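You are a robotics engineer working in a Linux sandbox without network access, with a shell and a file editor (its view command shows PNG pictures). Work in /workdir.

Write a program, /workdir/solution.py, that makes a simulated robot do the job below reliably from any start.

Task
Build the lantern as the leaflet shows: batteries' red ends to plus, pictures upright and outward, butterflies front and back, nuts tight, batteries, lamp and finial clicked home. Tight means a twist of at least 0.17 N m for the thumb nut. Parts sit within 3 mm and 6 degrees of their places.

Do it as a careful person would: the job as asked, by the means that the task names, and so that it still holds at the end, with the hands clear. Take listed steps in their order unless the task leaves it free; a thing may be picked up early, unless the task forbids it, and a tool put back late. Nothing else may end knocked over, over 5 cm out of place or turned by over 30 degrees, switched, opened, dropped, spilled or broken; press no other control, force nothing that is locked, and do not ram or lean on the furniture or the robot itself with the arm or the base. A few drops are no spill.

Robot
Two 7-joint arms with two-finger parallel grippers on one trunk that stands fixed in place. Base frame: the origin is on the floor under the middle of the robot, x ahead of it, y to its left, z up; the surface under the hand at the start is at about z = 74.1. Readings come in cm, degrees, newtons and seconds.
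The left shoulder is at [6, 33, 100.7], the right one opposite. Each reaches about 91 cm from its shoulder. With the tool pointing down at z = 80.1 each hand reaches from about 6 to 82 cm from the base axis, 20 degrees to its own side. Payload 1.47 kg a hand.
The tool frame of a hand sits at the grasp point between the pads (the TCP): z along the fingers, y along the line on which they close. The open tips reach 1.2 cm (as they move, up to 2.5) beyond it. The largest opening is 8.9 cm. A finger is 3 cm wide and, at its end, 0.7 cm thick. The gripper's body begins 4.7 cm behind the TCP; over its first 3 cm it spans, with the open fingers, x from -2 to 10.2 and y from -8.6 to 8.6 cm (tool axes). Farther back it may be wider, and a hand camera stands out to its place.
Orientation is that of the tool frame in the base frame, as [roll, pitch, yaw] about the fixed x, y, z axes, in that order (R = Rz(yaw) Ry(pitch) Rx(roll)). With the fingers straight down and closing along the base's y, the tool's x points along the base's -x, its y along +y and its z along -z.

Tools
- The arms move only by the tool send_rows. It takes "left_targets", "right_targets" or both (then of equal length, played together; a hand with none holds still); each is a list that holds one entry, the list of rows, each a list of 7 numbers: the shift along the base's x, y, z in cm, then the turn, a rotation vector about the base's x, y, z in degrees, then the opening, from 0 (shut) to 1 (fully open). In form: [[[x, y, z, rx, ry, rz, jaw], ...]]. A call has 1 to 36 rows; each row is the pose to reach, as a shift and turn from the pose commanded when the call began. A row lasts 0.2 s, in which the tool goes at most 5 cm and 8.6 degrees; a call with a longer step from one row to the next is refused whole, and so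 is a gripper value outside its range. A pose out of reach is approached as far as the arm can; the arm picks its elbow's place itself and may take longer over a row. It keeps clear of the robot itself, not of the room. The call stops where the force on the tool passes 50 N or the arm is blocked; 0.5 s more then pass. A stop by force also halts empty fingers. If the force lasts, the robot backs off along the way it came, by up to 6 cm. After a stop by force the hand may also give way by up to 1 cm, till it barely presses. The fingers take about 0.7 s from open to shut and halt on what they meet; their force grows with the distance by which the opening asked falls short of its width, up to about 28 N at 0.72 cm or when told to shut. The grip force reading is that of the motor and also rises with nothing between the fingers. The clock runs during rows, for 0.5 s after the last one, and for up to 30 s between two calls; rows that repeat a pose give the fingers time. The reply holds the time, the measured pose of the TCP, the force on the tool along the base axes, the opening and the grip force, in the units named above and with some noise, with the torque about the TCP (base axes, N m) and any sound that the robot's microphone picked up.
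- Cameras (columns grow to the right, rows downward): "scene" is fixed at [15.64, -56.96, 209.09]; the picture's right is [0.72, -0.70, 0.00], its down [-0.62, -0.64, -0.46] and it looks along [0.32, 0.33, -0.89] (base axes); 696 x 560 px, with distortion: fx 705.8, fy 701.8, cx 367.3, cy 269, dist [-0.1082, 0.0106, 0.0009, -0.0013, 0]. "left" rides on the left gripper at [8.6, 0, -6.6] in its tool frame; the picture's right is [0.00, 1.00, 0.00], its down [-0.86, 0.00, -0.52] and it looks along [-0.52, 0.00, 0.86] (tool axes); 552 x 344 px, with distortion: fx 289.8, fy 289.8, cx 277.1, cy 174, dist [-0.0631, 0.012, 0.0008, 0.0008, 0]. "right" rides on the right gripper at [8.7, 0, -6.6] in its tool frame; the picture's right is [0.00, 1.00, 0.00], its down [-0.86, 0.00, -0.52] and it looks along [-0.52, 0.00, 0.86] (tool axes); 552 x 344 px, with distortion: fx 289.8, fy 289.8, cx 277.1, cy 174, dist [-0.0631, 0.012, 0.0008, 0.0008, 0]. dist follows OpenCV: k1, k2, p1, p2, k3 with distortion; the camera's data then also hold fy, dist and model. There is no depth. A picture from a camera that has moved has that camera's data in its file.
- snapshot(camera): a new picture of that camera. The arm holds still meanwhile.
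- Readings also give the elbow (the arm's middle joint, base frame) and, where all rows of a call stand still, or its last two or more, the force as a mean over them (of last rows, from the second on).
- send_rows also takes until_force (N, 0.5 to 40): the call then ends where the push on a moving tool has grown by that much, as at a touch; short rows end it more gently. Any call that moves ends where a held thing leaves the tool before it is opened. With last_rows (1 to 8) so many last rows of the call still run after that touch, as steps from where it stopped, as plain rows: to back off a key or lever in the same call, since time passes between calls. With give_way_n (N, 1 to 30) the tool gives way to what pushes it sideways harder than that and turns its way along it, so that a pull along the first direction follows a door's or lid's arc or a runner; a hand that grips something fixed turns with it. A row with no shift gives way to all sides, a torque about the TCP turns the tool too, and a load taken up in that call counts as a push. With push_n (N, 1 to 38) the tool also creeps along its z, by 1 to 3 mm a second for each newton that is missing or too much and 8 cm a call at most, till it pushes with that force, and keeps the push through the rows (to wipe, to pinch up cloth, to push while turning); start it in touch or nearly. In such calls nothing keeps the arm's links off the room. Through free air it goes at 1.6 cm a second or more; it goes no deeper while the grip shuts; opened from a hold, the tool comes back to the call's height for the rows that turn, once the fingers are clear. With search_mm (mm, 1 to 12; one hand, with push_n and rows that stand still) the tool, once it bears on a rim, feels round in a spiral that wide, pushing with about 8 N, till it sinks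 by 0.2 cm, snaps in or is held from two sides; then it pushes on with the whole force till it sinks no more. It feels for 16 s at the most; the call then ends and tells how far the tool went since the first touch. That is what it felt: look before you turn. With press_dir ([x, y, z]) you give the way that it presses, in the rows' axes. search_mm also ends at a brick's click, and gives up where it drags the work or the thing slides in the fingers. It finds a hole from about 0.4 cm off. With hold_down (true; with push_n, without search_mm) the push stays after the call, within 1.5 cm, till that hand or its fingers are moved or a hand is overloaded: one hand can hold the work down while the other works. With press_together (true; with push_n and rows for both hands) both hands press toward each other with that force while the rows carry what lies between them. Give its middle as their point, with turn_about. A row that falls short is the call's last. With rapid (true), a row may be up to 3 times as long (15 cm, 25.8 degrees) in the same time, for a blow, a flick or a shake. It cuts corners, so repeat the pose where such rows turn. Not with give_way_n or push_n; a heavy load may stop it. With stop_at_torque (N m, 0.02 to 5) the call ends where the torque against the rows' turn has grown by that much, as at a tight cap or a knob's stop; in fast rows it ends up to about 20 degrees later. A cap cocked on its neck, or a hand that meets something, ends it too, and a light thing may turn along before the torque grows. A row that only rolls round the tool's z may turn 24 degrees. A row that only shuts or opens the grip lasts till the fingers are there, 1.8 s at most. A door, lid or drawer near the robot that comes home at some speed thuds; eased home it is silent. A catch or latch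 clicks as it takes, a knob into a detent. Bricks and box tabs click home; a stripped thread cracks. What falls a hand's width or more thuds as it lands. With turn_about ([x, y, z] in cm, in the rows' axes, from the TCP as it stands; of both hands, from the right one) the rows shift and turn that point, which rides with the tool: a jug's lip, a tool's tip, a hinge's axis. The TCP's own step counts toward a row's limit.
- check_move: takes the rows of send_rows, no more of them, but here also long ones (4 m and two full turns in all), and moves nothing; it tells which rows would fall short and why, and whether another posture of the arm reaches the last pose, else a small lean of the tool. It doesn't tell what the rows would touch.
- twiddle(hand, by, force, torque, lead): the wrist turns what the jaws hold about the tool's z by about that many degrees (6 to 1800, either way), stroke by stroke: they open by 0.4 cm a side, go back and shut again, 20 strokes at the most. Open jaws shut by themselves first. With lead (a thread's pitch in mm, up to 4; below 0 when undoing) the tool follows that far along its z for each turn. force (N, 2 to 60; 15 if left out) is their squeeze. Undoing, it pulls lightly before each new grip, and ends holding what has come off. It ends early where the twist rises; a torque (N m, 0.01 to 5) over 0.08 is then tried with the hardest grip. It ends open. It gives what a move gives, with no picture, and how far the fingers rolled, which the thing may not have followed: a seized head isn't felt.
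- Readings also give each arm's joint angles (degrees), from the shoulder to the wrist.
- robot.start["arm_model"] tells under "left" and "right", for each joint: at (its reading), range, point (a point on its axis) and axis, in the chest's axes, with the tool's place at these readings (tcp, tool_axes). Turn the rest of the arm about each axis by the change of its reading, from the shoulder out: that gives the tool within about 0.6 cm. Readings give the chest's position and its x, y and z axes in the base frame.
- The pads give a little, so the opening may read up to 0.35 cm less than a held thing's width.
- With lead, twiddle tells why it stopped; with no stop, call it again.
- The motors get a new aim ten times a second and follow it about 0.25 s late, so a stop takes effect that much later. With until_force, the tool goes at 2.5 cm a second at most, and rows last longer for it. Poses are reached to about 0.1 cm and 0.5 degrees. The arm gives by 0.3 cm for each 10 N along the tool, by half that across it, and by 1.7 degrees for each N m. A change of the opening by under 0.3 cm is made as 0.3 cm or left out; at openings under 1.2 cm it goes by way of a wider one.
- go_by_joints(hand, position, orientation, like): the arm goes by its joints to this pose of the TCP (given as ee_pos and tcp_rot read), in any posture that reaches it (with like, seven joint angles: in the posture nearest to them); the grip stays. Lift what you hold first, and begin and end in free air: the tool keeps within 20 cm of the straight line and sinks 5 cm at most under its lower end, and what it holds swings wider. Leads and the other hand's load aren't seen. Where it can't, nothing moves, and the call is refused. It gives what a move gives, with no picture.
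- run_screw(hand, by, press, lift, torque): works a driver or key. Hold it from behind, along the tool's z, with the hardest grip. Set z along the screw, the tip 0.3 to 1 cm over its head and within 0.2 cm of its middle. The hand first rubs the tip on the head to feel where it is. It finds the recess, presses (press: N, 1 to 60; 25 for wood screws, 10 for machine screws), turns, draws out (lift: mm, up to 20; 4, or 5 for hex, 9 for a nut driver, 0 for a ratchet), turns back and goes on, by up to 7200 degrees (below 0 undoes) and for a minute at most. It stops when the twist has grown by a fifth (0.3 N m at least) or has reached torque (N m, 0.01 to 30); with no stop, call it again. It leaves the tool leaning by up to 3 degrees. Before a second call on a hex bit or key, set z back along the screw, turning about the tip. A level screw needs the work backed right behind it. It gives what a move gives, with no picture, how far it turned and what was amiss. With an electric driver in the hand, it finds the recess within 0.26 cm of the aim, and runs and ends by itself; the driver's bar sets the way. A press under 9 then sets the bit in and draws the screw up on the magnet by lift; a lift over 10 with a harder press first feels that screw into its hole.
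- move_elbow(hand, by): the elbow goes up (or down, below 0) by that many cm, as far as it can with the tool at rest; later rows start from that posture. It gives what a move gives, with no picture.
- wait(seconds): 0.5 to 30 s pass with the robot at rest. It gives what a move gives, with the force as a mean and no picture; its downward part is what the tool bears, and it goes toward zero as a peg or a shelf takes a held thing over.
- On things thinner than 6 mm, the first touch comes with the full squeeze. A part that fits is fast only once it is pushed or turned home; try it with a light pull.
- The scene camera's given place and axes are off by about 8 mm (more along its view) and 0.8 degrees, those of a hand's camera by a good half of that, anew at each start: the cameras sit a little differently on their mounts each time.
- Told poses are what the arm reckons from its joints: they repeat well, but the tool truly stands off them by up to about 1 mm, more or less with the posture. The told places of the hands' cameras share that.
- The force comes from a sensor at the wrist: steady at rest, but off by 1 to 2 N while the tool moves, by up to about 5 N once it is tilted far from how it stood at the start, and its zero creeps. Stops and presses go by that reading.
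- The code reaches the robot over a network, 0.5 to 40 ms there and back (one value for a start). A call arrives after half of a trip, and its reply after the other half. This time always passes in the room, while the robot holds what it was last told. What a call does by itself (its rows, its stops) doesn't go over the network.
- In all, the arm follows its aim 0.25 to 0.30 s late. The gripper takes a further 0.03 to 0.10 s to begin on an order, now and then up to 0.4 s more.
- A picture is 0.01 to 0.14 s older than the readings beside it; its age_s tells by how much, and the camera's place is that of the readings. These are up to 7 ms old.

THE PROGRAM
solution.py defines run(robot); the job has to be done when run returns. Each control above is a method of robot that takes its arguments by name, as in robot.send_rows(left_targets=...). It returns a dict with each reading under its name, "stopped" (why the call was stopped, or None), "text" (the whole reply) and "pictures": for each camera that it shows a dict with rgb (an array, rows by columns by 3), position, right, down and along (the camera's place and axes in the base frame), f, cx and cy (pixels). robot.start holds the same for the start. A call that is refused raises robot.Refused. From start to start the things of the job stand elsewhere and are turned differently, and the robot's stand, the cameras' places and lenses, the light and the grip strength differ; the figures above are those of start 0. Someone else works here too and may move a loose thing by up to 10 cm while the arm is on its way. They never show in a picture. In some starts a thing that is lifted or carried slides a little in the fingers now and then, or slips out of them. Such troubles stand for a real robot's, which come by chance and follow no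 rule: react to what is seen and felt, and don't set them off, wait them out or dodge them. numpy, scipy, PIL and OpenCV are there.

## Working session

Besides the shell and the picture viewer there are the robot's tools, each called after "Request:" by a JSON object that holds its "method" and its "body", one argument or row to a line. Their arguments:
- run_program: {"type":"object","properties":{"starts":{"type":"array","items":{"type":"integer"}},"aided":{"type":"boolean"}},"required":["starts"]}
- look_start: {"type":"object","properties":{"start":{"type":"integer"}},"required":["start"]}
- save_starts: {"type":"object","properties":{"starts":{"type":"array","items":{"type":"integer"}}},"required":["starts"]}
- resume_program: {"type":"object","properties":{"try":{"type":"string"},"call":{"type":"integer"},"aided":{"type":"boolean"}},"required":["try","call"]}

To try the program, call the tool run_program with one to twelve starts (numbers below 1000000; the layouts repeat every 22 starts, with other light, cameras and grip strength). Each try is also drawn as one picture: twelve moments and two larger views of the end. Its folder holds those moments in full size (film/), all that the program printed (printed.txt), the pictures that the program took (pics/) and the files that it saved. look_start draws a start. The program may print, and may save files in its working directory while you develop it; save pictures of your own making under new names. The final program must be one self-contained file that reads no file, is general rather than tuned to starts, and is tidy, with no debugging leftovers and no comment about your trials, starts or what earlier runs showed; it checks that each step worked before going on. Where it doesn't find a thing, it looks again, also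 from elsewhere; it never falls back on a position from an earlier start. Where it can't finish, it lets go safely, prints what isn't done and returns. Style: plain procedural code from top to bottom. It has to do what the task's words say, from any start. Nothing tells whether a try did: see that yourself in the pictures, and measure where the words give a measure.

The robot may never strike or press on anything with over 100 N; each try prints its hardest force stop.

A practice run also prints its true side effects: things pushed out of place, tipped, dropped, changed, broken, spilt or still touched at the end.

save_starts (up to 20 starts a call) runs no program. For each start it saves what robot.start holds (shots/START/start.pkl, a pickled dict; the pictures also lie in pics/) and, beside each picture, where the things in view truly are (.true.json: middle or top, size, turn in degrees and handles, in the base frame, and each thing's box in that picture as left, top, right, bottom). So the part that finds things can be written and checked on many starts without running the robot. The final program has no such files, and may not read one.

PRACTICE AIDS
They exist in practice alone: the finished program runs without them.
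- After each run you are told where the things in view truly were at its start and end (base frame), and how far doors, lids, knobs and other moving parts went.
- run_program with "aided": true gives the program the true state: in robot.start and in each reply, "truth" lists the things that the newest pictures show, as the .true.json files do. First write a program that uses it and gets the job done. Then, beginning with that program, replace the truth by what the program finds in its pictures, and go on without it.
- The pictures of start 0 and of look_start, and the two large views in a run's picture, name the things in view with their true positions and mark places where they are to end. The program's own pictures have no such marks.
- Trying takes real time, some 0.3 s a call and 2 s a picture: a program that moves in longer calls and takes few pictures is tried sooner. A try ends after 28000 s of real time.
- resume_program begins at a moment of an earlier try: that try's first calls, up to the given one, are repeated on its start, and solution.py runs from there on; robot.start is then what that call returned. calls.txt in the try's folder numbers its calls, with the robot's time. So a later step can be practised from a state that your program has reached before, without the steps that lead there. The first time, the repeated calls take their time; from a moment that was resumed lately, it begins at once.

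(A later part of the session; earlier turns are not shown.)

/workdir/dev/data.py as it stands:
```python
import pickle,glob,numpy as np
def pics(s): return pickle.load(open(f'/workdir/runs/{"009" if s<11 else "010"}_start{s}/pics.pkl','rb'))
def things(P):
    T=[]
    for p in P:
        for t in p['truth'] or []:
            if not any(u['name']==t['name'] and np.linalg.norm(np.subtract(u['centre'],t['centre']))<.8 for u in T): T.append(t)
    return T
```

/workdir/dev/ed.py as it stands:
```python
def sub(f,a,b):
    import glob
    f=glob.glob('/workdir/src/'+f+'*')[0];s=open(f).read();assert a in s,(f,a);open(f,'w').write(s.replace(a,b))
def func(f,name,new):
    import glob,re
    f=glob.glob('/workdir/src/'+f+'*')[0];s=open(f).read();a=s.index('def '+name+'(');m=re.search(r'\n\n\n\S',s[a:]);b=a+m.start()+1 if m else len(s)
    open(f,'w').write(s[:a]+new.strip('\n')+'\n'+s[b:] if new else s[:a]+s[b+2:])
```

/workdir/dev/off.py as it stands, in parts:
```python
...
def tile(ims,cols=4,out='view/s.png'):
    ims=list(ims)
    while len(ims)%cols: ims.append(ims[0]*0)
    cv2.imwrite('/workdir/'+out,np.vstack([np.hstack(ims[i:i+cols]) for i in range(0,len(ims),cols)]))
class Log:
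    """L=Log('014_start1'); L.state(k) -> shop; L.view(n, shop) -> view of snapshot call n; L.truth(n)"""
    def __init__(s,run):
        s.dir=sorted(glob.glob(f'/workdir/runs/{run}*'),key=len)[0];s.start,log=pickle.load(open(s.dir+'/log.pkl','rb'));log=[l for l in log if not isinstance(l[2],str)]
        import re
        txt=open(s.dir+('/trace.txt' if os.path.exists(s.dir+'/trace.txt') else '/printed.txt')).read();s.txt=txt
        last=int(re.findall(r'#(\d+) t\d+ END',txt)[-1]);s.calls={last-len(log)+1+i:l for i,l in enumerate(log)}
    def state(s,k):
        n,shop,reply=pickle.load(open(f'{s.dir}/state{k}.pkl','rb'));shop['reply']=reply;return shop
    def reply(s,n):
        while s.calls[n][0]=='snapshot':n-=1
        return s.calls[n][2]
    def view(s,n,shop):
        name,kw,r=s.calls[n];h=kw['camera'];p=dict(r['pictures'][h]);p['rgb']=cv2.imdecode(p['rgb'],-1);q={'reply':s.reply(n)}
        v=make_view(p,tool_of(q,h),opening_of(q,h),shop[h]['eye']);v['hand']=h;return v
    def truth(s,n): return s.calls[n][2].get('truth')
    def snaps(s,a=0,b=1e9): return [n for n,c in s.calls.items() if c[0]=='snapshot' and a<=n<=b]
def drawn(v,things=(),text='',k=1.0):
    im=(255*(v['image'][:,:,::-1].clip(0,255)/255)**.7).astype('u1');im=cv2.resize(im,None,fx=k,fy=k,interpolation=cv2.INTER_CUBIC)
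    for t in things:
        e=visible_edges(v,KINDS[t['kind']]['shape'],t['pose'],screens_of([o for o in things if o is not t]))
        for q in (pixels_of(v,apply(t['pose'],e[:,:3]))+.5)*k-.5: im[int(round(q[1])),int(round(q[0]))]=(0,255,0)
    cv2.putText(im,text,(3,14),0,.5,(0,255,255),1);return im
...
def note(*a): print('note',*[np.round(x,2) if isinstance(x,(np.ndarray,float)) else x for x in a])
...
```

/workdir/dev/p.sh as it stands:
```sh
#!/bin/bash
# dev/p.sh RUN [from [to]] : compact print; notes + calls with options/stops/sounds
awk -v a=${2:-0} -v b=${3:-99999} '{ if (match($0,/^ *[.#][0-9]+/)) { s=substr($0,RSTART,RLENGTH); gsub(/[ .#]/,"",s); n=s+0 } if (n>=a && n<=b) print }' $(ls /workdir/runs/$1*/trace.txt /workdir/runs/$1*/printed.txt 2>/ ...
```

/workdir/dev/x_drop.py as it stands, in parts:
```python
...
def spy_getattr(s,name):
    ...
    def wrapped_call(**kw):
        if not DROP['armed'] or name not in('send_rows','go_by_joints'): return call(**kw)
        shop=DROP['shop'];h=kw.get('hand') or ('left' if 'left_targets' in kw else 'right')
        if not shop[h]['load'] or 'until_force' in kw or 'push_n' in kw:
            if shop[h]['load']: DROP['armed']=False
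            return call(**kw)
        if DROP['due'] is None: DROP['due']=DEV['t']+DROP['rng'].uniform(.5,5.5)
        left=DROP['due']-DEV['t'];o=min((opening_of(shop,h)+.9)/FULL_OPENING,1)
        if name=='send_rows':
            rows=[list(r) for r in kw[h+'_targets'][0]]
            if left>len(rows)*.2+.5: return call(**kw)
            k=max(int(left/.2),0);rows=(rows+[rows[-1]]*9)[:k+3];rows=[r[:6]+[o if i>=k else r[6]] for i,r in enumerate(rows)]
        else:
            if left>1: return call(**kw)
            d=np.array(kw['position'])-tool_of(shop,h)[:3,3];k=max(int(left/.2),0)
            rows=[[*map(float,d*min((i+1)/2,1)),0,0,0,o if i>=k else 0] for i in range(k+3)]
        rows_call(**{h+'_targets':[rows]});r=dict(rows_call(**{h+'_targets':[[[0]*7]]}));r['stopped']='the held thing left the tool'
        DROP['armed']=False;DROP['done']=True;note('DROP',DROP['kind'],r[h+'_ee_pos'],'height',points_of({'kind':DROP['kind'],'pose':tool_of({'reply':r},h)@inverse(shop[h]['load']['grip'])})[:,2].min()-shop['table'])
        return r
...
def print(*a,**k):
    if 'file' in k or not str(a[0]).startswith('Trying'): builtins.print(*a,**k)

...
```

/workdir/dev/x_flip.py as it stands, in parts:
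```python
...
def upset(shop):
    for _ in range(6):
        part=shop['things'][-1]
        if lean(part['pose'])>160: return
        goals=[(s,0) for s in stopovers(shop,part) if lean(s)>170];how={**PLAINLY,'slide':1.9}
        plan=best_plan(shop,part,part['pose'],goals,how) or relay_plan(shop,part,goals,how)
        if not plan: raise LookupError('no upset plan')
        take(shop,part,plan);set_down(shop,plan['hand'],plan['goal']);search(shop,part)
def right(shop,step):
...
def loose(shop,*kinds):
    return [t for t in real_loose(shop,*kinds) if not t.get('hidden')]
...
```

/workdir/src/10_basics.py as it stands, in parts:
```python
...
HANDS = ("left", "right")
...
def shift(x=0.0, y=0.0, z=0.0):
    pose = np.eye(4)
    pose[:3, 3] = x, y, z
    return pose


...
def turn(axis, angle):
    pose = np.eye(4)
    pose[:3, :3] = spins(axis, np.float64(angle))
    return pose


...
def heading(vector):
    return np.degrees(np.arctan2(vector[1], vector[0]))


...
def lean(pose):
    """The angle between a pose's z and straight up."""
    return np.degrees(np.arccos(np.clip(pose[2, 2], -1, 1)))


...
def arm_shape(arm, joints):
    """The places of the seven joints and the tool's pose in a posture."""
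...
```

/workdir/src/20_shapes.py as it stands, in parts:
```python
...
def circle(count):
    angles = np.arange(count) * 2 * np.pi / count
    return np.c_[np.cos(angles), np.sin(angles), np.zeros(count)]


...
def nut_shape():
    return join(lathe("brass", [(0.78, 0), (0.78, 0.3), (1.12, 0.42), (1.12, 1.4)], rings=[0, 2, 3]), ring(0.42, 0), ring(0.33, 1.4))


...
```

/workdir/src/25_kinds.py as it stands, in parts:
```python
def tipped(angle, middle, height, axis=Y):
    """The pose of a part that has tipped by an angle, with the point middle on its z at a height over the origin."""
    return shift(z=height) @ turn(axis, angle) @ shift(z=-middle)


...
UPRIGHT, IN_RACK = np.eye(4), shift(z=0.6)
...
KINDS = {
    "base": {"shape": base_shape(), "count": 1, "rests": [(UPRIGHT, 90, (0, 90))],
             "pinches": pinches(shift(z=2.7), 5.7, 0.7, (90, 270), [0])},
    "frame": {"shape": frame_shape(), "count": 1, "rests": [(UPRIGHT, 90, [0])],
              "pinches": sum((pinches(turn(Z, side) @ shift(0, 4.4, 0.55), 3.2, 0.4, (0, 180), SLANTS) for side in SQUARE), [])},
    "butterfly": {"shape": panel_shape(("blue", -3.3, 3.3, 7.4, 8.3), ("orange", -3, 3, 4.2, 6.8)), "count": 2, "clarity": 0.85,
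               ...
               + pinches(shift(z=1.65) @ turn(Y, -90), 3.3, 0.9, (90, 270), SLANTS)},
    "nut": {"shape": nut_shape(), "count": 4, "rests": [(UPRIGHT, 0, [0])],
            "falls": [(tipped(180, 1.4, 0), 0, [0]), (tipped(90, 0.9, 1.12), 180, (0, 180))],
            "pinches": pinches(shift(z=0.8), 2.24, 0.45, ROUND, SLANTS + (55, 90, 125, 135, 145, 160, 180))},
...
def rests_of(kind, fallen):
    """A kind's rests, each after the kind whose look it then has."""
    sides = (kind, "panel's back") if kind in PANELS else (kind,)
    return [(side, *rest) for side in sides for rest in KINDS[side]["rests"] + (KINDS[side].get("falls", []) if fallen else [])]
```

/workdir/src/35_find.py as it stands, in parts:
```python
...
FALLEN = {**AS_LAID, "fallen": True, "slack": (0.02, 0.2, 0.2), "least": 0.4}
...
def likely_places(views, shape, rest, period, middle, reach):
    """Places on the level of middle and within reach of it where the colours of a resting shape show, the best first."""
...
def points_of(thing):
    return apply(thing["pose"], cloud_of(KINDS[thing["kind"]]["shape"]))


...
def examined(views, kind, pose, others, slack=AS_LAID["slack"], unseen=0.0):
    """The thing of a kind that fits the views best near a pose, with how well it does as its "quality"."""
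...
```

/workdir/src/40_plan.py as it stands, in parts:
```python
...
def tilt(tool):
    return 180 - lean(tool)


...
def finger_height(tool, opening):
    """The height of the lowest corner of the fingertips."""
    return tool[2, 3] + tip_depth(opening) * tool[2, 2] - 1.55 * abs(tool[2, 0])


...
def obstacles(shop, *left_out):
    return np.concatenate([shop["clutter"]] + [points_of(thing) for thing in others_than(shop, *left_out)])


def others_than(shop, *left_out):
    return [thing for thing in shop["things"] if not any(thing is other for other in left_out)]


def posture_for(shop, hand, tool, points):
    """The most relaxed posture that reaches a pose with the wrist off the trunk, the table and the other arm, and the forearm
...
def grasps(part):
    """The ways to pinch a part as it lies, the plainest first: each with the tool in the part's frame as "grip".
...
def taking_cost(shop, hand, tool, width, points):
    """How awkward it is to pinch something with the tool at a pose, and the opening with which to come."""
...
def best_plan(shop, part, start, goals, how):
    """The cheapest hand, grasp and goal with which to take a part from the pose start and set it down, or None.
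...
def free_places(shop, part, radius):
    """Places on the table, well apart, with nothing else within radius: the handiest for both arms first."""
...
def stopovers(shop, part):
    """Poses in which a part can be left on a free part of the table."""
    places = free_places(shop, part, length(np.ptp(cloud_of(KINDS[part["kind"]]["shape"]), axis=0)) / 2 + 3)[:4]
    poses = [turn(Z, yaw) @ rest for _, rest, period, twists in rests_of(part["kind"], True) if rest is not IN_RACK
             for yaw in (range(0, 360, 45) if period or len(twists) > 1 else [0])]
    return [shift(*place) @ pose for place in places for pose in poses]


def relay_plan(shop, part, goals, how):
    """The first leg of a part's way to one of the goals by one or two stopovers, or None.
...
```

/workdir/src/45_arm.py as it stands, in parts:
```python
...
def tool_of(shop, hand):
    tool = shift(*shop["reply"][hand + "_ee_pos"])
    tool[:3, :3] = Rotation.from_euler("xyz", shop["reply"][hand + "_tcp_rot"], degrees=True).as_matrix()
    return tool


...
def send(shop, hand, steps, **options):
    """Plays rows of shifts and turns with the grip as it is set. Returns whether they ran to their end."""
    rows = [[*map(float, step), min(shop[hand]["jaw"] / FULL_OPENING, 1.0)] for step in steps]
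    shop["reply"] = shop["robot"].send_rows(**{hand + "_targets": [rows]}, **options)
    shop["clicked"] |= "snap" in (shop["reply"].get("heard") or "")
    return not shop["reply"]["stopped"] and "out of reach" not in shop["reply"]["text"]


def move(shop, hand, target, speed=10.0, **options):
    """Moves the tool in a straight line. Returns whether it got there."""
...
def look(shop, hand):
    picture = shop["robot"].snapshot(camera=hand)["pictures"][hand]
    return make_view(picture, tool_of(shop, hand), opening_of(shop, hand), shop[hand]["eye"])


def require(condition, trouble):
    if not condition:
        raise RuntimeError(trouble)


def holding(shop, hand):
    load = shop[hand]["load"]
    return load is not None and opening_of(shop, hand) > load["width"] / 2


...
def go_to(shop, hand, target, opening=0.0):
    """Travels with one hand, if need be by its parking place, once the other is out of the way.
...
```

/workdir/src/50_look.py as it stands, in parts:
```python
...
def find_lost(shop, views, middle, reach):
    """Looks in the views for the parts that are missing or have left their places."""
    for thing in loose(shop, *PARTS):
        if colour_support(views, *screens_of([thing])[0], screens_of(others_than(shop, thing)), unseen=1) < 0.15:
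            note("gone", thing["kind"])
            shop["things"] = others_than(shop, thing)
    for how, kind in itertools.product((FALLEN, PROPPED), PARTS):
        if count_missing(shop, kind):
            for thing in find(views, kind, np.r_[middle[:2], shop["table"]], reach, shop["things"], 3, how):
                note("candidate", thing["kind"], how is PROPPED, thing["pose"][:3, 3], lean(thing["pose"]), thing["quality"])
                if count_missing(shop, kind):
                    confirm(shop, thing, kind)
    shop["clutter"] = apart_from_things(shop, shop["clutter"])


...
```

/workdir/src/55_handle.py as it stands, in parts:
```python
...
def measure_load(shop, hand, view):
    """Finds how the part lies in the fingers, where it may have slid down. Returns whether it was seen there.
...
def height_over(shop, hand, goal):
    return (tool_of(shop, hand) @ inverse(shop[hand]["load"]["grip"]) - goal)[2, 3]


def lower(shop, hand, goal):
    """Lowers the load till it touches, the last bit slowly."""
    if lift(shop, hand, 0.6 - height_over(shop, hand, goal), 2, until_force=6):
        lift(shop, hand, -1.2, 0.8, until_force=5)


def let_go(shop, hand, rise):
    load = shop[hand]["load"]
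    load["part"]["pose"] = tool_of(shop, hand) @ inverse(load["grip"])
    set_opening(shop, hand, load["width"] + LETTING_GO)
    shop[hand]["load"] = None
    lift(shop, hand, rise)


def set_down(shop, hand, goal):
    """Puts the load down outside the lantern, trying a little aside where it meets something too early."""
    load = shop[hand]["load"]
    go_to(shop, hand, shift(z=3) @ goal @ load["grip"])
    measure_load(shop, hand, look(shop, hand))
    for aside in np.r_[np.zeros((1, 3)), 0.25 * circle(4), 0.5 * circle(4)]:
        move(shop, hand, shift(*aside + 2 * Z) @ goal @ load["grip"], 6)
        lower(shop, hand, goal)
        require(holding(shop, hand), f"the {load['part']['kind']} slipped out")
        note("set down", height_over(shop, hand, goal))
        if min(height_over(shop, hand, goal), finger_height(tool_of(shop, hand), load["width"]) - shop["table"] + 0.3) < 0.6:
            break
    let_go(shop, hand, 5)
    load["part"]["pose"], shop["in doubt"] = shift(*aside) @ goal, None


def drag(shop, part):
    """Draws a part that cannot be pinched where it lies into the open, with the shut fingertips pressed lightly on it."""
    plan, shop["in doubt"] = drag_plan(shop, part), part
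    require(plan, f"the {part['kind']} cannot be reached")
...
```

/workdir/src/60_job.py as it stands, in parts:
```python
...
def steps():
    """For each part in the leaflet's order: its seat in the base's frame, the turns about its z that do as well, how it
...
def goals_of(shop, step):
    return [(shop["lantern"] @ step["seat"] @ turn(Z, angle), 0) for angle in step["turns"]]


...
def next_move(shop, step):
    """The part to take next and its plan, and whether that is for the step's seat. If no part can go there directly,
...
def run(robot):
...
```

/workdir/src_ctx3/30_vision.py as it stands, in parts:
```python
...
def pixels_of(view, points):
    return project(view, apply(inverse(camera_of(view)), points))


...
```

```bash
cd /workdir; for s in 77 79 80 81 83 86; do echo == $s; PAT='^#' W=110 dev/p.sh 026_start$s | sed -n '/STEP 0/,$p' | grep -E "take|drag|truth|===|TROUBLE|IN HAND|set down" | grep -v STEP | sed -E 's/ t[0-9]+//; s/ 2\.24//; s/#[0-9]+ +(set down|truth)/\1/' | tr '\n' '|' | sed 's/|#/\n#/g' | head -$([ $s = 80 ] && echo 16 || echo 20) | cut -c1-170; done
```

```text
== 77
#75 take nut right 22.33 tilt 54.94 37.7 [54.9 -23.71 73.92]|set down 1.17|set down 1.14|set down 1.18|set down 1.19|set down 1.18|set down 1.17|set down 1.17|set down 1.
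#131 take nut left 22.35 tilt 35.03 56.36 [49.9 -11.78 74.03]|set down 1.79|set down 1.79|set down 1.77|set down 1.78|set down 1.79|set down 1.77|set down 1.78|set down 1
#213 take nut right 11.9 tilt 0.05 0 [62.29 -10.9 75.17]|set down -0.03|truth [52.0 -2.3 75.2 90.0]
#244 take nut right 10.21 tilt 54.9 35.0 [52.05 -2.94 75.18]|set down 0.96|truth [52.0 -10.1 74.7 180.0]
#274 === UPSET 179.97
#274 take nut right 20.79 tilt 35.01 56.36 [52.05 -10.03 75.46]|set down 1.69|set down 1.71|set down 1.69|set down 1.68|set down 1.7|set down 1.68|set down 1.71|set down 
#328 take nut right 10.47 tilt 35.02 55.0 [50.55 -10.28 75.14]|set down 1.15|truth [57.8 -6.0 74.7 0]
#368 take nut right 2.23 tilt 0.03 0 [57.84 -5.95 74.01]
#377 IN HAND [57.8 -6.0 77.8 0]|set down 0.07
#384 === RIGHTED|
== 79
#79 take nut right 20.66 tilt 35.01 55.0 [48.72 -22.07 74.32]|set down 1.42|truth [42.8 -16.0 75.0 0]
#112 take nut right 20.87 tilt 35.74 55.0 [42.78 -15.92 74.25]|set down 1.42|truth [41.4 -15.5 75.0 0]
#143 take nut right 21.09 tilt 35.02 55.0 [41.41 -15.41 74.24]|set down 1.42|truth [41.7 -15.1 75.0 0]
#174 take nut right 21.55 tilt 35.91 55.0 [41.67 -15.04 74.25]|set down 1.39|truth [43.5 -14.6 75.4 90.0]|truth [43.5 -14.6 75.4 90.0]|truth [43.5 -14.6 75.4 90.0]
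#269 take nut right 20.95 tilt 34.93 55.0 [62.2 -27.97 74.16]|set down 1.52|truth [44.2 -13.2 75.4 90.0]|truth [44.2 -13.2 75.4 90.0]|truth [44.2 -13.2 75.4 90.0]|truth [
#375 take nut left 21.27 tilt 36.11 55.0 [41.25 -15.72 74.26]|set down 1.64|truth [45.1 -11.7 75.4 90.0]|truth [45.1 -11.7 75.4 90.0]|truth [45.1 -11.7 75.4 90.0]|truth [
#486 === UPSET 90.0
#486 take nut left 17.74 tilt 0 0.0 [44.45 -11.36 75.35]|set down -0.05|truth [38.4 -5.9 75.4 90.0]|truth [38.4 -5.9 75.4 90.0]|truth [38.4 -5.9 75.4 90.0]|truth [38.4 -5
#588 take nut left 11.73 tilt 35.27 55.0 [38.21 -5.21 75.31]|set down 0.83|truth [39.9 -14.0 75.0 0]|truth [39.9 -14.0 75.0 0]|truth [39.9 -14.0 75.0 0]|truth [39.9 -14.0
#692 take nut right 2.29 tilt 0.03 0 [39.77 -14.03 74.17]
#701 IN HAND [40.0 -13.9 78.0 0]|set down 0.05
#708 === RIGHTED|
== 80
#51 take nut right 22.94 tilt 35.01 56.36 [52.75 -28.34 73.14]|set down 1.86|set down 1.96|set down 1.98|set down 2.05|set down 3.21|set down 1.88|set down 1.93|set down 
#109 === UPSET 179.93
#109 drag nut right 0 [37.13 3.66 76.93] [1.94 -4.69 0]|truth [39.1 -1.0 73.8 180.0]
#131 drag nut right 0 [39.1 -0.97 76.97] [-1.95 4.7 0]|truth
#156 drag nut right 0 [37.24 3.64 76.93] [1.94 -4.69 0]|truth
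#178 drag nut right 0 [39.12 -0.98 76.94] [-1.94 4.69 0]|truth [66.6 -24.8 73.8 0]
#201 drag nut right 0 [37.31 3.51 76.91] [1.94 -4.69 0]|truth
#222 TROUBLE the nut cannot be taken the way its seat needs
#229 drag nut right 0 [39.26 -1.03 76.94] [-1.94 4.69 0]|truth [66.6 -24.8 73.8 0]
#253 drag nut left 0 [37.5 3.57 76.93] [1.94 -4.69 0]|truth
#276 drag nut right 0 [39.48 -1.02 76.96] [-1.94 4.69 0]|truth
#303 drag nut left 0 [37.44 3.57 76.93] [1.94 -4.69 0]|truth [39.4 -1.0 73.8 180.0]
#327 drag nut right 0 [39.45 -1.03 76.98] [-1.95 4.71 0]|truth
#351 TROUBLE the nut cannot be taken the way its seat needs
#358 drag nut left 0 [37.45 3.62 76.96] [1.95 -4.71 0]|truth [39.4 -0.9 73.8 180.0]
#381 drag nut right 0 [39.49 -0.94 76.96] [-1.94 4.69 0]|truth [37.5 3.7 73.8 180.0]
== 81
#75 take nut right 20.42 tilt 34.96 55.0 [49.51 -21.27 75.12]|set down 1.18|truth [57.4 -11.5 75.6 0]
#114 take nut right 21.87 tilt 34.97 56.36 [56.73 1.53 74.89]|set down 1.66|set down 1.66|set down 1.66|set down 1.69|set down 1.63|set down 1.68|set down 1.67|set down 1
#166 take nut right 9.27 tilt 34.86 55.0 [54.52 -0.24 76.07]|set down 1.29|truth [57.4 -11.5 75.6 0]
#198 === UPSET 179.96
#198 take nut right 28.35 tilt 54.96 37.7 [45.81 -4.08 76.33]|set down 0.97|set down 0.95|set down 0.98|set down 0.98|set down 0.97|set down 0.97|set down 0.99|set down 0
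#248 take nut right 13.18 tilt 54.92 35.0 [58.04 0.64 75.97]|set down 0.65|truth [57.4 -11.5 75.6 0]
#288 take nut left 2.48 tilt 0.67 0 [38.14 14.18 74.94]
#298 IN HAND [57.4 -11.5 75.6 0]|set down 0.06
#305 === RIGHTED|
== 83
#76 take nut right 19.68 tilt 34.95 56.36 [41.8 -20.14 74.43]|set down 1.8|set down 1.78|set down 1.78|set down 1.8|set down 1.79|set down 1.78|set down 1.77|set down 1.7
#128 take nut right 19.44 tilt 34.92 56.36 [54.15 -6.01 74.38]|set down 1.67|set down 1.69|set down 1.68|set down 1.69|set down 1.71|set down 1.65|set down 1.67|set down 
#188 take nut right 8.74 tilt 35.07 55.0 [32.13 -3.65 75.44]|set down 1.46|truth [54.5 -18.2 75.1 0]
#217 === UPSET 178.85
#217 take nut right 21.96 tilt 36.15 56.36 [31.98 -9.97 75.77]|set down 1.71|set down 1.72|set down 1.73|set down 1.72|set down 1.72|set down 1.71|set down 1.73|set down 
#272 take nut right 11.5 tilt 34.88 55.0 [51.28 -4.33 75.48]|set down 1.24|truth [54.5 -18.2 75.1 0]
#317 take nut right tilt 0.74 0 2.24 [52.04 -5.84 74.36]
#322 TROUBLE the nut was not seen between the fingers|truth [54.5 -18.2 75.1 0]
#344 take nut right 2.35 tilt 0.94 0 [56.07 0.64 74.38]
#355 IN HAND [54.5 -18.2 75.1 0]|set down 0.11
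#362 === RIGHTED|
== 86
#50 take nut left 19.18 tilt 34.97 56.36 [46.15 -20.99 73.91]|set down 1.73|set down 1.7|set down 1.69|set down 1.72|set down 1.7|set down 1.72|set down 1.69|set down 1.7
#102 take nut left 19.25 tilt 34.84 55.0 [37.46 1.89 73.88]
#111 TROUBLE the hand was stopped on its way up|truth [51.5 -23.3 74.6 0]
#132 === UPSET 178.99
#132 take nut left 21.95 tilt 35.86 55.0 [39.54 4.57 75.27]|set down 1.39|truth [51.5 -23.3 74.6 0]
#162 take nut left 21.97 tilt 35.09 56.36 [37.9 2.26 75.28]|set down 1.62|set down 1.62|set down 1.62|set down 1.61|set down 1.61|set down 1.65|set down 1.64|set down 1.6
#213 take nut left 2.16 tilt 0.06 0 [38.62 -1.48 73.86]
#222 IN HAND [51.5 -23.3 74.6 0]|set down 0.06
#229 === RIGHTED|
```

```bash
cd /workdir; for s in 77 79 81 83 86; do grep -h "confirm nut" runs/026_start$s/trace.txt | sed -E 's/.*\] //' | awk '{printf "%d:%s ", $1,$2}' | cut -c1-330; echo; done; cat > /tmp/b.py <<'E'
exec(open('/workdir/dev/off.py').read())
L=Log('026_start80');last=None
for m in L.snaps():
    tr=[t['centre'] for t in (L.truth(m) or []) if 'lamp' in t['name']]
    if tr and tr!=last: print(m,tr,'prev seen',last and pm);last=tr
    if tr: pm=m
shop=L.state(1);step=steps()[13];part=shop['things'][-1];print(part['pose'][:3,3],lean(part['pose']))
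print(free_places(shop,part,4.7)[:8])
import cProfile,pstats
cProfile.run("print(relay_plan(shop,part,goals_of(shop,step),step))",'/tmp/prof');pstats.Stats('/tmp/prof').sort_stats('cumtime').print_stats(14)
E
timeout 500 python3 /tmp/b.py | sed 's/np.float64//g; s/array//g' | cut -c1-260 | grep -v '^$' | head -40
```

```text
0:0.8 10:0.35 89:0.59 90:0.62 179:0.68 90:0.56 0:0.83 

0:0.73 0:0.73 1:0.72 1:0.0 13:0.31 18:0.3 1:0.71 12:0.12 11:0.36 168:0.29 20:0.32 11:0.33 160:0.34 18:0.27 90:0.47 90:0.46 20:0.35 16:0.08 168:0.29 0:0.75 169:0.34 10:0.25 13:0.3 

0:0.81 90:0.55 179:0.64 89:0.56 0:0.62 

0:0.77 89:0.43 178:0.63 89:0.45 0:0.75 0:0.75 

0:0.78 178:0.61 179:0.65 0:0.81 

5 [[36.1, -21.7, 75.5]] prev seen None
97 [[35.1, -22.7, 75.5]] prev seen 70
[37.13  3.66 74.5 ] 179.93119597144724
[([36.  , -2.  , 73.11]), ([36.  ,  6.  , 73.11]), ([42.  , 10.  , 73.11]), ([40.  , -8.  , 73.11]), ([30.  ,  2.  , 73.11]), ([32.  , -8.  , 73.11]), ([30.  , 10.  , 73.11]), ([36.  , 14.  , 73.11])]
None
Mon Jan  4 18:27:18 2027    /tmp/prof
         4511257 function calls (4511249 primitive calls) in 6.151 seconds
   Ordered by: cumulative time
   List reduced from 158 to 14 due to restriction <14>
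   ncalls  tottime  percall  cumtime  percall filename:lineno(function)
        1    0.000    0.000    6.151    6.151 {built-in method builtins.exec}
        1    0.000    0.000    6.151    6.151 <string>:1(<module>)
        1    0.001    0.001    6.151    6.151 /workdir/src/40_plan.py:183(relay_plan)
       82    0.207    0.003    6.066    0.074 /workdir/src/40_plan.py:142(best_plan)
     1739    0.007    0.000    4.254    0.002 /workdir/src/40_plan.py:96(pose_cost)
     1093    0.043    0.000    3.901    0.004 /workdir/src/40_plan.py:84(posture_for)
      472    0.006    0.000    3.033    0.006 /workdir/src/40_plan.py:129(taking_cost)
     1093    0.465    0.000    2.071    0.002 /workdir/src/10_basics.py:117(postures)
     1149    0.434    0.000    1.293    0.001 /workdir/src/40_plan.py:69(forearm_gap)
   215428    0.053    0.000    1.142    0.000 /workdir/src/40_plan.py:26(tilt)
      409    0.001    0.000    1.132    0.003 {built-in method builtins.all}
      516    0.001    0.000    1.123    0.002 /workdir/src/40_plan.py:137(<genexpr>)
   215428    0.393    0.000    1.089    0.000 /workdir/src/10_basics.py:71(lean)
    43314    0.609    0.000    0.722    0.000 /workdir/src/10_basics.py:21(spins)
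```

```bash
cd /workdir; PAT=. W=140 dev/p.sh 026_start80 68 95 | head -42; cat > /tmp/b.py <<'E'
exec(open('/workdir/dev/off.py').read())
L=Log('026_start80');shop=L.state(0);r=L.reply(75);print(r['right_tcp_rot'],r['right_joint angles'],arm_shape(shop['right'],np.array(r['right_joint angles']))[0][3:])
ims=[drawn(L.view(70,shop))]
L=Log('026_start79');shop=L.state(0)
import re
n=[int(x) for x in re.findall(r'#(\d+) t\d+ confirm nut',L.txt)];print(n[3:6]);print([l for l in L.txt.splitlines() if 'candidate' in l][3:7])
for m in L.snaps(n[4]-5,n[4]):
    v=L.view(m,shop);uv=pixels_of(v,np.array([[43.5,-14.6,75.4]]))[0].astype(int);ims.append(cv2.resize(drawn(v)[uv[1]-31:uv[1]+31,uv[0]-50:uv[0]+50],(552,344),interpolation=cv2.INTER_CUBIC))
tile(ims,2)
V=[L.view(m,shop) for m in L.snaps(n[4]-5,n[4])]
print([(y,round(float(examined(V,'nut',shift(43.5,-14.6,shop['table'])@turn(Z,y)@tipped(90,0.7,1.12),[],FALLEN['slack'])['quality']),2)) for y in range(0,360,20)])
print([heading(p[:3,0]) for p in likely_places(V,KINDS['nut']['shape'],tipped(90,0.9,1.12),180,np.r_[43.5,-14.6,shop['table']],(4,4))])
E
timeout 500 python3 /tmp/b.py | sed 's/np.float64//g; s/array//g' | cut -c1-330
```

```text
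   .68 go_b r  [35.94 3.68 93.16] F [-0.4 -4.2 -2.6] T [0.58 -0.09 0] o 2.2
   .69 send r  [35.93 3.79 77.36] F [-0.3 -3.7 -2.5] T [0.53 -0.08 0.01] o 2.2
#70 t124 load nut 0.58 [-0.06 -0.08 0.19 0.07 -3.27 -0.47]
   .71 send r  [36.02 3.62 76.15] F [-0.5 -3.9 -2.5] T [0.52 -0.09 -0.03] o 2.2
   .72 send r {'until_force': 6} [36.04 3.62 76.0] F [0.1 -4.0 -1.0] T [0.53 -0.08 -0.02] o 2.2 the right forearm leant on something, up to 
#72 t126 set down 1.86
   .73 send r  [36.36 3.65 76.06] F [-0.1 -3.7 -2.6] T [0.53 -0.06 0.03] o 2.2
   .74 send r {'until_force': 6} [36.55 3.61 76.08] F [-0.2 -3.7 -3.1] T [0.6 -0.09 0.01] o 2.2 the right forearm leant on something, up to 
#74 t128 set down 1.96
   .75 send r  [36.03 3.94 76.0] F [-0.8 -3.9 -2.7] T [0.55 -0.12 -0.05] o 2.2 the right forearm leant on something, up to 13 N hardest pres
   .76 send r {'until_force': 6} [36.28 3.93 76.09] F [-0.4 -4.1 -2.7] T [0.55 -0.1 -0.02] o 2.2 the right forearm leant on something, up to
#76 t130 set down 1.98
   .77 send r  [35.8 3.64 76.05] F [-0.4 -3.6 -2.8] T [0.54 -0.09 -0.02] o 2.2 the right forearm leant on something, up to 15 N hardest pres
   .78 send r {'until_force': 6} [36.0 3.64 76.16] F [-0.7 -4.2 -3.0] T [0.6 -0.13 -0.04] o 2.2 the right forearm leant on something, up to 
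#78 t132 set down 2.05
   .79 send r  [36.1 3.41 76.04] F [-0.5 -3.7 -3.1] T [0.58 -0.11 -0.03] o 2.2 the right forearm leant on something, up to 6 N hardest press
   .80 send r {'until_force': 6} [36.4 3.37 77.33] F [-0.7 -3.9 -2.7] T [0.56 -0.12 -0.07] o 2.2 the right forearm leant on something, up to
#80 t135 set down 3.21
   .81 send r  [36.58 3.67 76.09] F [-0.3 -3.8 -2.4] T [0.51 -0.08 0.01] o 2.2 hardest press of base, trunk or arm so far: 68 N stops so far
   .82 send r {'until_force': 6} [36.81 3.61 76.0] F [-0.6 -4.1 -1.6] T [0.55 -0.07 -0.01] o 2.2 the right forearm leant on something, up to
#82 t137 set down 1.88
   .83 send r  [36.03 4.14 76.08] F [-0.3 -4.2 -2.4] T [0.54 -0.07 0.01] o 2.2 hardest press of base, trunk or arm so far: 68 N stops so far
   .84 send r {'until_force': 6} [36.24 4.17 76.05] F [-0.5 -4.1 -2.4] T [0.52 -0.09 -0.02] o 2.2 the right forearm leant on something, up t
#84 t139 set down 1.93
   .85 send r  [35.6 3.56 76.12] F [-0.7 -3.9 -2.4] T [0.52 -0.12 -0.06] o 2.2 hardest press of base, trunk or arm so far: 68 N stops so far
   .86 send r {'until_force': 6} [35.7 3.62 76.14] F [-0.7 -4.1 -2.7] T [0.58 -0.13 -0.05] o 2.2 the right forearm leant on something, up to
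#86 t141 set down 2.03
   .87 send r  [36.09 3.11 76.05] F [-0.5 -3.9 -1.9] T [0.45 -0.08 -0.02] o 2.2 the right forearm leant on something, up to 6 N hardest pres
   .88 send r {'until_force': 6} [36.35 3.02 76.0] F [-0.4 -4.2 -2.5] T [0.61 -0.08 0.01] o 2.2 the right forearm leant on something, up to 
#88 t143 set down 1.87
   .89 send r  [36.39 3.03 76.05] F [0.2 -5.1 0.4] T [0.58 -0.09 0] o 2.73 hardest press of base, trunk or arm so far: 68 N stops so far: 8
   .90 send r  [36.31 3.09 80.9] F [-0.3 -4.0 -2.3] T [0.56 -0.08 0.01] o 2.73 hardest press of base, trunk or arm so far: 68 N stops so far
   .91 send r  [36.35 3.05 93.22] F [-0.7 -3.9 -2.1] T [0.53 -0.11 -0.05] o 2.73 hardest press of base, trunk or arm so far: 68 N stops so f
   .92 go_b r  [58.68 4.94 92.23] F [-1.4 -1.5 0] T [0.17 -0.17 0.06] o 2.73 hardest press of base, trunk or arm so far: 68 N stops so far: 
   .93 go_b r  [44.48 11.32 95.25] F [0 0.0 0.1] T [-0.01 -0.01 0] o 2.73 hardest press of base, trunk or arm so far: 68 N stops so far: 8
   .94 send r  [44.48 11.33 95.27] F [-0.1 -0.1 0.3] T [0.01 -0.02 0.01] o 8.89 hardest press of base, trunk or arm so far: 68 N stops so fa
[153.2, -55.6, 112.2] [29.7, 46.9, -3.3, 140.8, -51.1, -66.3, -22.3] [[ 27.84 -20.89 116.9 ]
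 [ 31.28 -20.76  81.95]
 [ 31.28 -20.76  81.95]
 [ 33.93  -8.83  83.6 ]]
[205, 211, 243]
['#199 t335 candidate nut 1.0 [52.79 -30.46 75.72] 3.31 0.77', '#205 t347 candidate nut 1.0 [43.75 -14.58 74.46] 8.97 0.34', '#237 t379 candidate nut 1.0 [43.12 -14.75 73.97] 14.31 0.34', '#299 t495 candidate nut 0.0 [41.19 -15.75 74.23] 0.04 0.73']
[(0, 0.42), (20, 0.17), (40, 0.17), (60, 0.16), (80, 0.13), (100, 0.14), (120, 0.12), (140, 0.33), (160, 0.33), (180, 0.11), (200, 0.18), (220, 0.15), (240, 0.14), (260, 0.15), (280, 0.18), (300, 0.15), (320, 0.42), (340, 0.42)]
[(70.0)]
```

View /workdir/view/s.png

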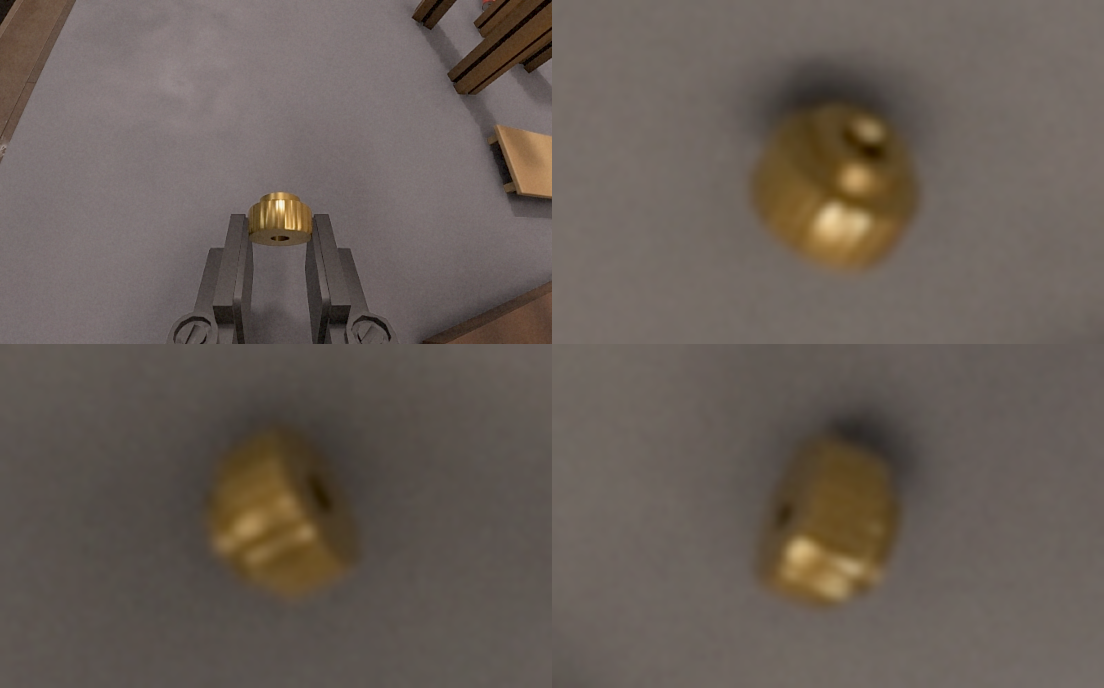

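```bash
cd /workdir
for r in runs/02[0-6]_*; do n=$(grep -c "leant" $r/trace.txt 2>/dev/null); [ "$n" != 0 ] && [ -n "$n" ] && echo $r $n $(grep -o "hardest press[^N]*N" $r/trace.txt | tail -1); done; grep -m1 "\.80 send" runs/026_start80/trace.txt | cut -c100-600; PAT=. W=150 dev/p.sh 026_start77 288 296 | head; sed -n '95,150p' src/10_basics.py
```

```text
runs/025_start85 1 hardest press of base, trunk or arm so far: 56 N
runs/026_start80 13 hardest press of base, trunk or arm so far: 68 N
e right forearm leant on something, up to 70 N hardest press of base, trunk or arm so far: 68 N stops so far: 4 stopped in row 4 (right hand): the arm was blocked (forearm on something outside); the commanded pose is now the measured one
   .288 go_b r  [63.97 -19.42 84.64] F [0.3 0.2 -0.2] T [-0.03 0.04 -0.01] o 2.29
   .289 go_b r  [58.24 -15.43 86.25] F [0 0.4 -0.7] T [-0.03 -0.03 -0.02] o 2.29
   .290 go_b r  [54.51 -13.54 87.46] F [0.5 0.7 -0.5] T [-0.04 0.03 -0.01] o 2.29
   .291 go_b r  [50.15 -11.82 89.0] F [0.3 0.9 -0.5] T [-0.03 0.01 0.01] o 2.29
   .292 send r  [50.28 -11.89 78.44] F [0.6 0.4 -0.4] T [-0.03 0.04 0.05] o 2.29
#293 t464 load nut 0.55 [0.1 -0.02 0.07 0.02 0.8 -0.39]
   .294 send r  [50.37 -11.87 77.41] F [0.9 0.7 -0.3] T [-0.06 0.07 0.06] o 2.29
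   .295 send r {'until_force': 6} [50.38 -11.85 77.07] F [0.7 0.6 1.2] T [-0.07 0.01 0.01] o 2.29 STOP
#295 t466 set down 1.69
   .296 send r  [50.55 -11.79 77.36] F [0.6 0.6 -0.6] T [-0.03 0.02 0.02] o 2.29


def angles_for_dot(fixed, axis, turned, value):
    """Both turns about axis after which turned has the given dot product with fixed (nan where there is none)."""
    along = (fixed @ axis) * (turned @ axis)
    cosine, sine = turned @ fixed - along, turned @ np.cross(fixed, axis)
    with np.errstate(invalid="ignore"):
        spread = np.arccos((value - along) / np.hypot(cosine, sine))
    return np.degrees([np.arctan2(sine, cosine) + spread, np.arctan2(sine, cosine) - spread])


def angle_about(axis, start, end):
    cosine = np.sum(start * end, -1) - (start @ axis) * (end @ axis)
    return np.degrees(np.arctan2(np.cross(start, end) @ axis, cosine))


def within_reach(arm, pose):
    """Whether the outstretched arm would be long enough for a pose."""
    places = arm["points"][[0, 3, 4, 6]]
    return length(apply(pose @ inverse(arm["tool"]), places[3]) - places[0]) < length(np.diff(places, axis=0)).sum()


def postures(arm, pose):
    """The postures that reach a pose well inside the joints' ranges, the most relaxed first."""
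    axes, at = arm["axes"], arm["at"]
    shoulder, elbow, wrist, flange = arm["points"][[0, 3, 4, 6]]
    last = pose @ inverse(arm["tool"])
    q7 = np.arange(-168.0, 169.0) - at[6]
    link6 = last[:3, :3] @ spins(axes[6], -q7)
    back = shoulder - apply(last, flange) - link6 @ (wrist - flange)
    upper, fore = shoulder - elbow, wrist - elbow
    bends = angles_for_dot(upper, axes[3], fore, (upper @ upper + fore @ fore - length(back) ** 2) / 2)
    q4 = np.max(wrapped(bends + at[3] - 20) + 20, axis=0) - at[3]
    if not np.any(q4 + at[3] > 40):
        return np.zeros((0, 7))
    back6 = np.einsum("nij,ni->nj", link6, back)
    back4 = spins(axes[3], -q4) @ upper - fore
    found = []
    for q6 in angles_for_dot(axes[4], axes[5], back6, back4 @ axes[4]):
        q5 = angle_about(axes[4], np.einsum("nij,nj->ni", spins(axes[5], q6), back6), back4)
        link3 = link6 @ spins(axes[5], -q6) @ spins(axes[4], -q5) @ spins(axes[3], -q4)
        for q2 in angles_for_dot(axes[0], axes[1], axes[2], link3 @ axes[2] @ axes[0]):
            q1 = angle_about(axes[0], spins(axes[1], q2) @ axes[2], link3 @ axes[2])
            q3 = angle_about(axes[2], axes[0] @ link3, axes[0] @ spins(axes[1], q2))
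            found.append(wrapped(np.stack([q1, q2, q3, q4, q5, q6, q7], 1) + at))
    found = np.concatenate(found)
    inside = np.all((found > arm["range"][:, 0] + 6) & (found < arm["range"][:, 1] - 6), axis=1)
    found = found[inside & np.all(np.abs(found[:, :5] - [0, 0, 0, 103, 0]) < [105, 75, 105, 63, 105], axis=1)]
    return found[np.argsort(strain(found))]


def strain(joints):
    """How awkward a posture is: twisted links, a nearly straight elbow or a last joint near its end."""
    return ((joints[..., 2] / 45) ** 2 + (joints[..., 4] / 70) ** 2 + (np.maximum(60 - joints[..., 3], 0) / 20) ** 2
            + (np.maximum(np.abs(joints[..., 6]) - 150, 0) / 18) ** 2)
```

```bash
cd /workdir; cat > /tmp/b.py <<'E'
exec(open('/workdir/dev/off.py').read())
from multiprocessing import Pool
def one(r):
    try: L=Log(os.path.basename(r));shop=L.state(0)
    except Exception: return []
    out=[]
    for n,(nm,kw,rep) in L.calls.items():
        if nm=='snapshot': continue
        h=kw.get('hand') or ('left' if 'left_targets' in kw else 'right')
        j=np.array(rep[h+'_joint angles']);p,T=arm_shape(shop[h],j)
        out.append((os.path.basename(r),n,j[5],p[4:7,2].min()-shop['table'],tilt(T),p[4,2]-p[6,2]))
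    return out
with Pool(2) as p: R=p.map(one,sorted(glob.glob('/workdir/runs/02[3-6]_*')))
A=sum(R,[]);j6=np.array([a[2] for a in A]);print(len(A),np.histogram(j6,[-100,-60,-30,0,30,60,200])[0])
for r in R:
    if r:
        a=min(r,key=lambda a:a[3]);b=min(r,key=lambda a:a[2])
        if a[3]<17 or b[2]<-20: print(a[0],'lowest',a[1],np.round(a[2:]),'minj6',b[1],np.round(b[2:]))
L=Log('026_start80');shop=L.state(0);T=tool_of({'reply':L.reply(69)},'right');pts=obstacles(shop)
for dz in (-1.7,0,5,10,16): print(dz,posture_for(shop,'right',shift(z=dz)@T,pts))
E
timeout 550 python3 /tmp/b.py | sed 's/np.float64//g; s/array//g' | cut -c1-200 | head -50
```

```text
24668 [   66   191    88   705 10869 12749]
023_start44 lowest 638 [88. 13. 45. 12.] minj6 148 [24. 18.  1. 10.]
023_start45 lowest 300 [82. 13. 45. 10.] minj6 117 [22. 18.  8.  9.]
023_start46 lowest 876 [97. 11. 56. 11.] minj6 310 [16. 31. 45.  7.]
023_start48 lowest 645 [80. 11. 55. 10.] minj6 707 [14. 16. 45. 10.]
023_start49 lowest 1283 [44. 10. 61. 10.] minj6 954 [24. 18.  0. 10.]
023_start50 lowest 422 [33. 14. 45. 10.] minj6 191 [24. 18.  0. 10.]
023_start51 lowest 491 [73. 12. 55. 11.] minj6 577 [-50.  12.  55.  -1.]
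023_start52 lowest 789 [76. 13. 46.  9.] minj6 47 [25. 19.  0. 10.]
023_start53 lowest 549 [90. 14. 45. 12.] minj6 507 [22. 18.  3.  9.]
024_start66 lowest 325 [79. 12. 55. 11.] minj6 345 [-70.  27.  38.  10.]
024_start67 lowest 349 [37. 11. 55. 11.] minj6 773 [-3. 15. 36.  3.]
024_start68 lowest 811 [97. 12. 55. 11.] minj6 398 [-46.  12.  49.   1.]
024_start69 lowest 338 [81. 12. 55. 11.] minj6 714 [22. 17.  1. 10.]
024_start70 lowest 793 [93. 11. 56. 10.] minj6 316 [-53.  14.  45.   2.]
024_start71 lowest 736 [87. 13. 45. 12.] minj6 492 [21. 28. 45.  8.]
024_start72 lowest 802 [75. 11. 56.  9.] minj6 625 [19. 17.  1. 10.]
024_start73 lowest 636 [63. 11. 56. 11.] minj6 414 [12. 27. 28.  5.]
024_start74 lowest 438 [-66.  11.  55.   0.] minj6 437 [-66.  11.  55.   0.]
024_start75 lowest 638 [-46.  11.  55.   2.] minj6 639 [-46.  11.  55.   2.]
025_start76 lowest 558 [56. 11. 54.  8.] minj6 774 [-74.  13.  45.   2.]
025_start82 lowest 761 [-28.  13.  49.   1.] minj6 761 [-28.  13.  49.   1.]
025_start85 lowest 339 [-44.  11.  55.  -1.] minj6 339 [-44.  11.  55.  -1.]
026_start77 lowest 299 [-57.  11.  56.  -1.] minj6 299 [-57.  11.  56.  -1.]
026_start79 lowest 395 [-52.  11.  54.  -0.] minj6 392 [-52.  12.  55.  -1.]
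026_start80 lowest 82 [-66.   9.  60.  -2.] minj6 78 [-67.   9.  60.  -2.]
026_start81 lowest 146 [80. 11. 57.  9.] minj6 287 [-70.  25.  20.   9.]
026_start83 lowest 103 [-59.  10.  57.  -1.] minj6 234 [-63.  12.  56.  -1.]
026_start86 lowest 86 [110.  11.  56.  11.] minj6 59 [20. 15. 35.  8.]
-1.7 [  1.67  47.61  24.29 145.98 -44.44 -48.95 -42.  ]
0 [ 13.68  41.4   12.66 145.66 -48.86 -53.77 -30.  ]
5 [ 22.81  29.97   2.75 147.4  -55.43 -53.89 -16.  ]
10 [ 24.72  19.68  -0.59 147.69 -63.63 -50.28  -4.  ]
16 [ 16.27   9.08   6.54 144.79 -76.92 -45.02  13.  ]
```

```bash
cd /workdir; cat > /tmp/e.py <<'E'
exec(open('/workdir/dev/ed.py').read())
func('55','set_down','''
def set_down(shop, hand, goal):
    """Puts the load down outside the lantern, or as low as the fingers go, trying a little aside where it meets something early."""
    load = shop[hand]["load"]
    short = max(shop["table"] - finger_height(goal @ load["grip"], load["width"]) - 0.1, 0)
    goal = shift(z=short) @ goal
    go_to(shop, hand, shift(z=3) @ goal @ load["grip"])
    if short < 0.3:
        measure_load(shop, hand, look(shop, hand))
    for aside in np.r_[np.zeros((1, 3)), 0.25 * circle(4), 0.5 * circle(4)]:
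        move(shop, hand, shift(*aside + 2 * Z) @ goal @ load["grip"], 6)
        lower(shop, hand, goal)
        require(holding(shop, hand), f"the {load['part']['kind']} slipped out")
        note("set down", height_over(shop, hand, goal))
        if height_over(shop, hand, goal) < 0.7:
            break
    let_go(shop, hand, 5)
    load["part"]["pose"], shop["in doubt"] = shift(*aside) @ goal, None
''')
sub('45','''    return not shop["reply"]["stopped"] and "out of reach"''','''    require("leant" not in shop["reply"]["text"], "the arm touched something")
    return not shop["reply"]["stopped"] and "out of reach"''')
sub('25','''    "nut": {"shape": nut_shape(), "count": 4, "rests"''','''    "nut": {"shape": nut_shape(), "count": 4, "clarity": 0.8, "rests"''')
sub('25','(tipped(90, 0.9, 1.12), 180, (0, 180))','(tipped(90, 0.75, 1.12), 0, range(0, 360, 30))')
sub('40','''    poses = [turn(Z, yaw) @ rest for _, rest, period, twists in rests_of(part["kind"], True) if rest is not IN_RACK
             for yaw in (range(0, 360, 45) if period or len(twists) > 1 else [0])]
''','''    poses = [turn(Z, yaw) @ rest for _, rest, period, twists in rests_of(part["kind"], True) if rest is not IN_RACK
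             for yaw in range(0, 360 if period or len(twists) > 1 else 180, 45)]
''')
E
python3 /tmp/e.py; cat > dev/t_nut.py <<'E'
exec(open('/workdir/dev/off.py').read())
from multiprocessing import Pool
def one(run):
    L=Log(run);shop=L.state(13 if run<'026' else 1);step=steps()[16];rng=np.random.default_rng(1);out=[]
    part=loose(shop,'nut')[0]
    if run<'026': shop['things']=others_than(shop,*loose(shop,'nut')[1:]);part['pose']=shift(*part['pose'][:3,3])@tipped(180,1.4,0)
    else: part=shop['things'][-1];shop['things']=[t for t in shop['things'] if t is part or t['kind']!='nut']
    for i in range(4):
        t=time.time();p,plan,d=next_move(shop,step);out.append(plan and (round(plan['cost']),round(lean(plan['goal'])),round(time.time()-t)))
        if d or not plan: break
        p['pose']=plan['goal']
    return run,out
with Pool(2) as p:
    for r in p.imap(one,['026_start80']+['025_start%d'%s for s in (77,79,80,81,82,83,84,85,86,87)]): print(r,flush=True)
E
timeout 570 python3 dev/t_nut.py | cut -c1-200
```

```text
('026_start80', [None])
('025_start77', [(21, 90, 66), (12, 0, 51), (3, 0, 3)])
('025_start79', [(23, 90, 51), (12, 0, 42), (3, 0, 3)])
('025_start80', [(23, 90, 56), (12, 0, 50), (3, 0, 3)])
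('025_start81', [(22, 90, 55), (12, 0, 49), (3, 0, 3)])
('025_start82', [(21, 90, 54), (12, 0, 46), (3, 0, 3)])
('025_start83', [(22, 90, 51), (12, 0, 45), (3, 0, 3)])
('025_start84', [None])
('025_start85', [(22, 90, 56), (12, 0, 49), (3, 0, 3)])
```

```bash
cd /workdir; cat > /tmp/b.py <<'E'
exec(open('/workdir/dev/off.py').read())
for run in ('026_start80','025_start84'):
    L=Log(run);shop=L.state(13 if run<'026' else 1);step=steps()[16];part=loose(shop,'nut')[0]
    if run<'026': shop['things']=others_than(shop,*loose(shop,'nut')[1:]);part['pose']=shift(*part['pose'][:3,3])@tipped(180,1.4,0)
    else: part=shop['things'][-1];step=steps()[13]
    print(run,part['pose'][:3,3],'seat from upright',[bool(best_plan(shop,part,shift(*p),goals_of(shop,step),step)) for p in free_places(shop,part,4.7)[:4]])
    points=obstacles(shop,part);beside = points[points[:, 2] > points_of(part)[:, 2].min() + 0.4]
    import collections
    print(collections.Counter((round(np.degrees(np.arcsin((part['pose']@g['grip'])[2,0]))),h) for g in grasps(part) for h in HANDS if tilt(part['pose']@g['grip'])>30 and taking_cost(shop,h,part['pose']@g['grip'],2.24,beside)[0]<np.inf))
E
timeout 550 python3 /tmp/b.py | sed 's/np.float64//g; s/array//g' | cut -c1-300 | head -50
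```

```text
026_start80 [37.13  3.66 74.5 ] seat from upright [True, True, True, True]
Counter({(35, 'left'): 16, (35, 'right'): 16, (-35, 'left'): 16, (-35, 'right'): 16, (45, 'left'): 15, (45, 'right'): 15, (55, 'left'): 11, (55, 'right'): 3})
025_start84 [47.98 -9.17 75.61] seat from upright [True, True, True, True]
Counter({(55, 'right'): 9, (35, 'right'): 8, (-35, 'right'): 8, (45, 'right'): 8, (35, 'left'): 4, (-35, 'left'): 4, (45, 'left'): 2, (55, 'left'): 1})
```

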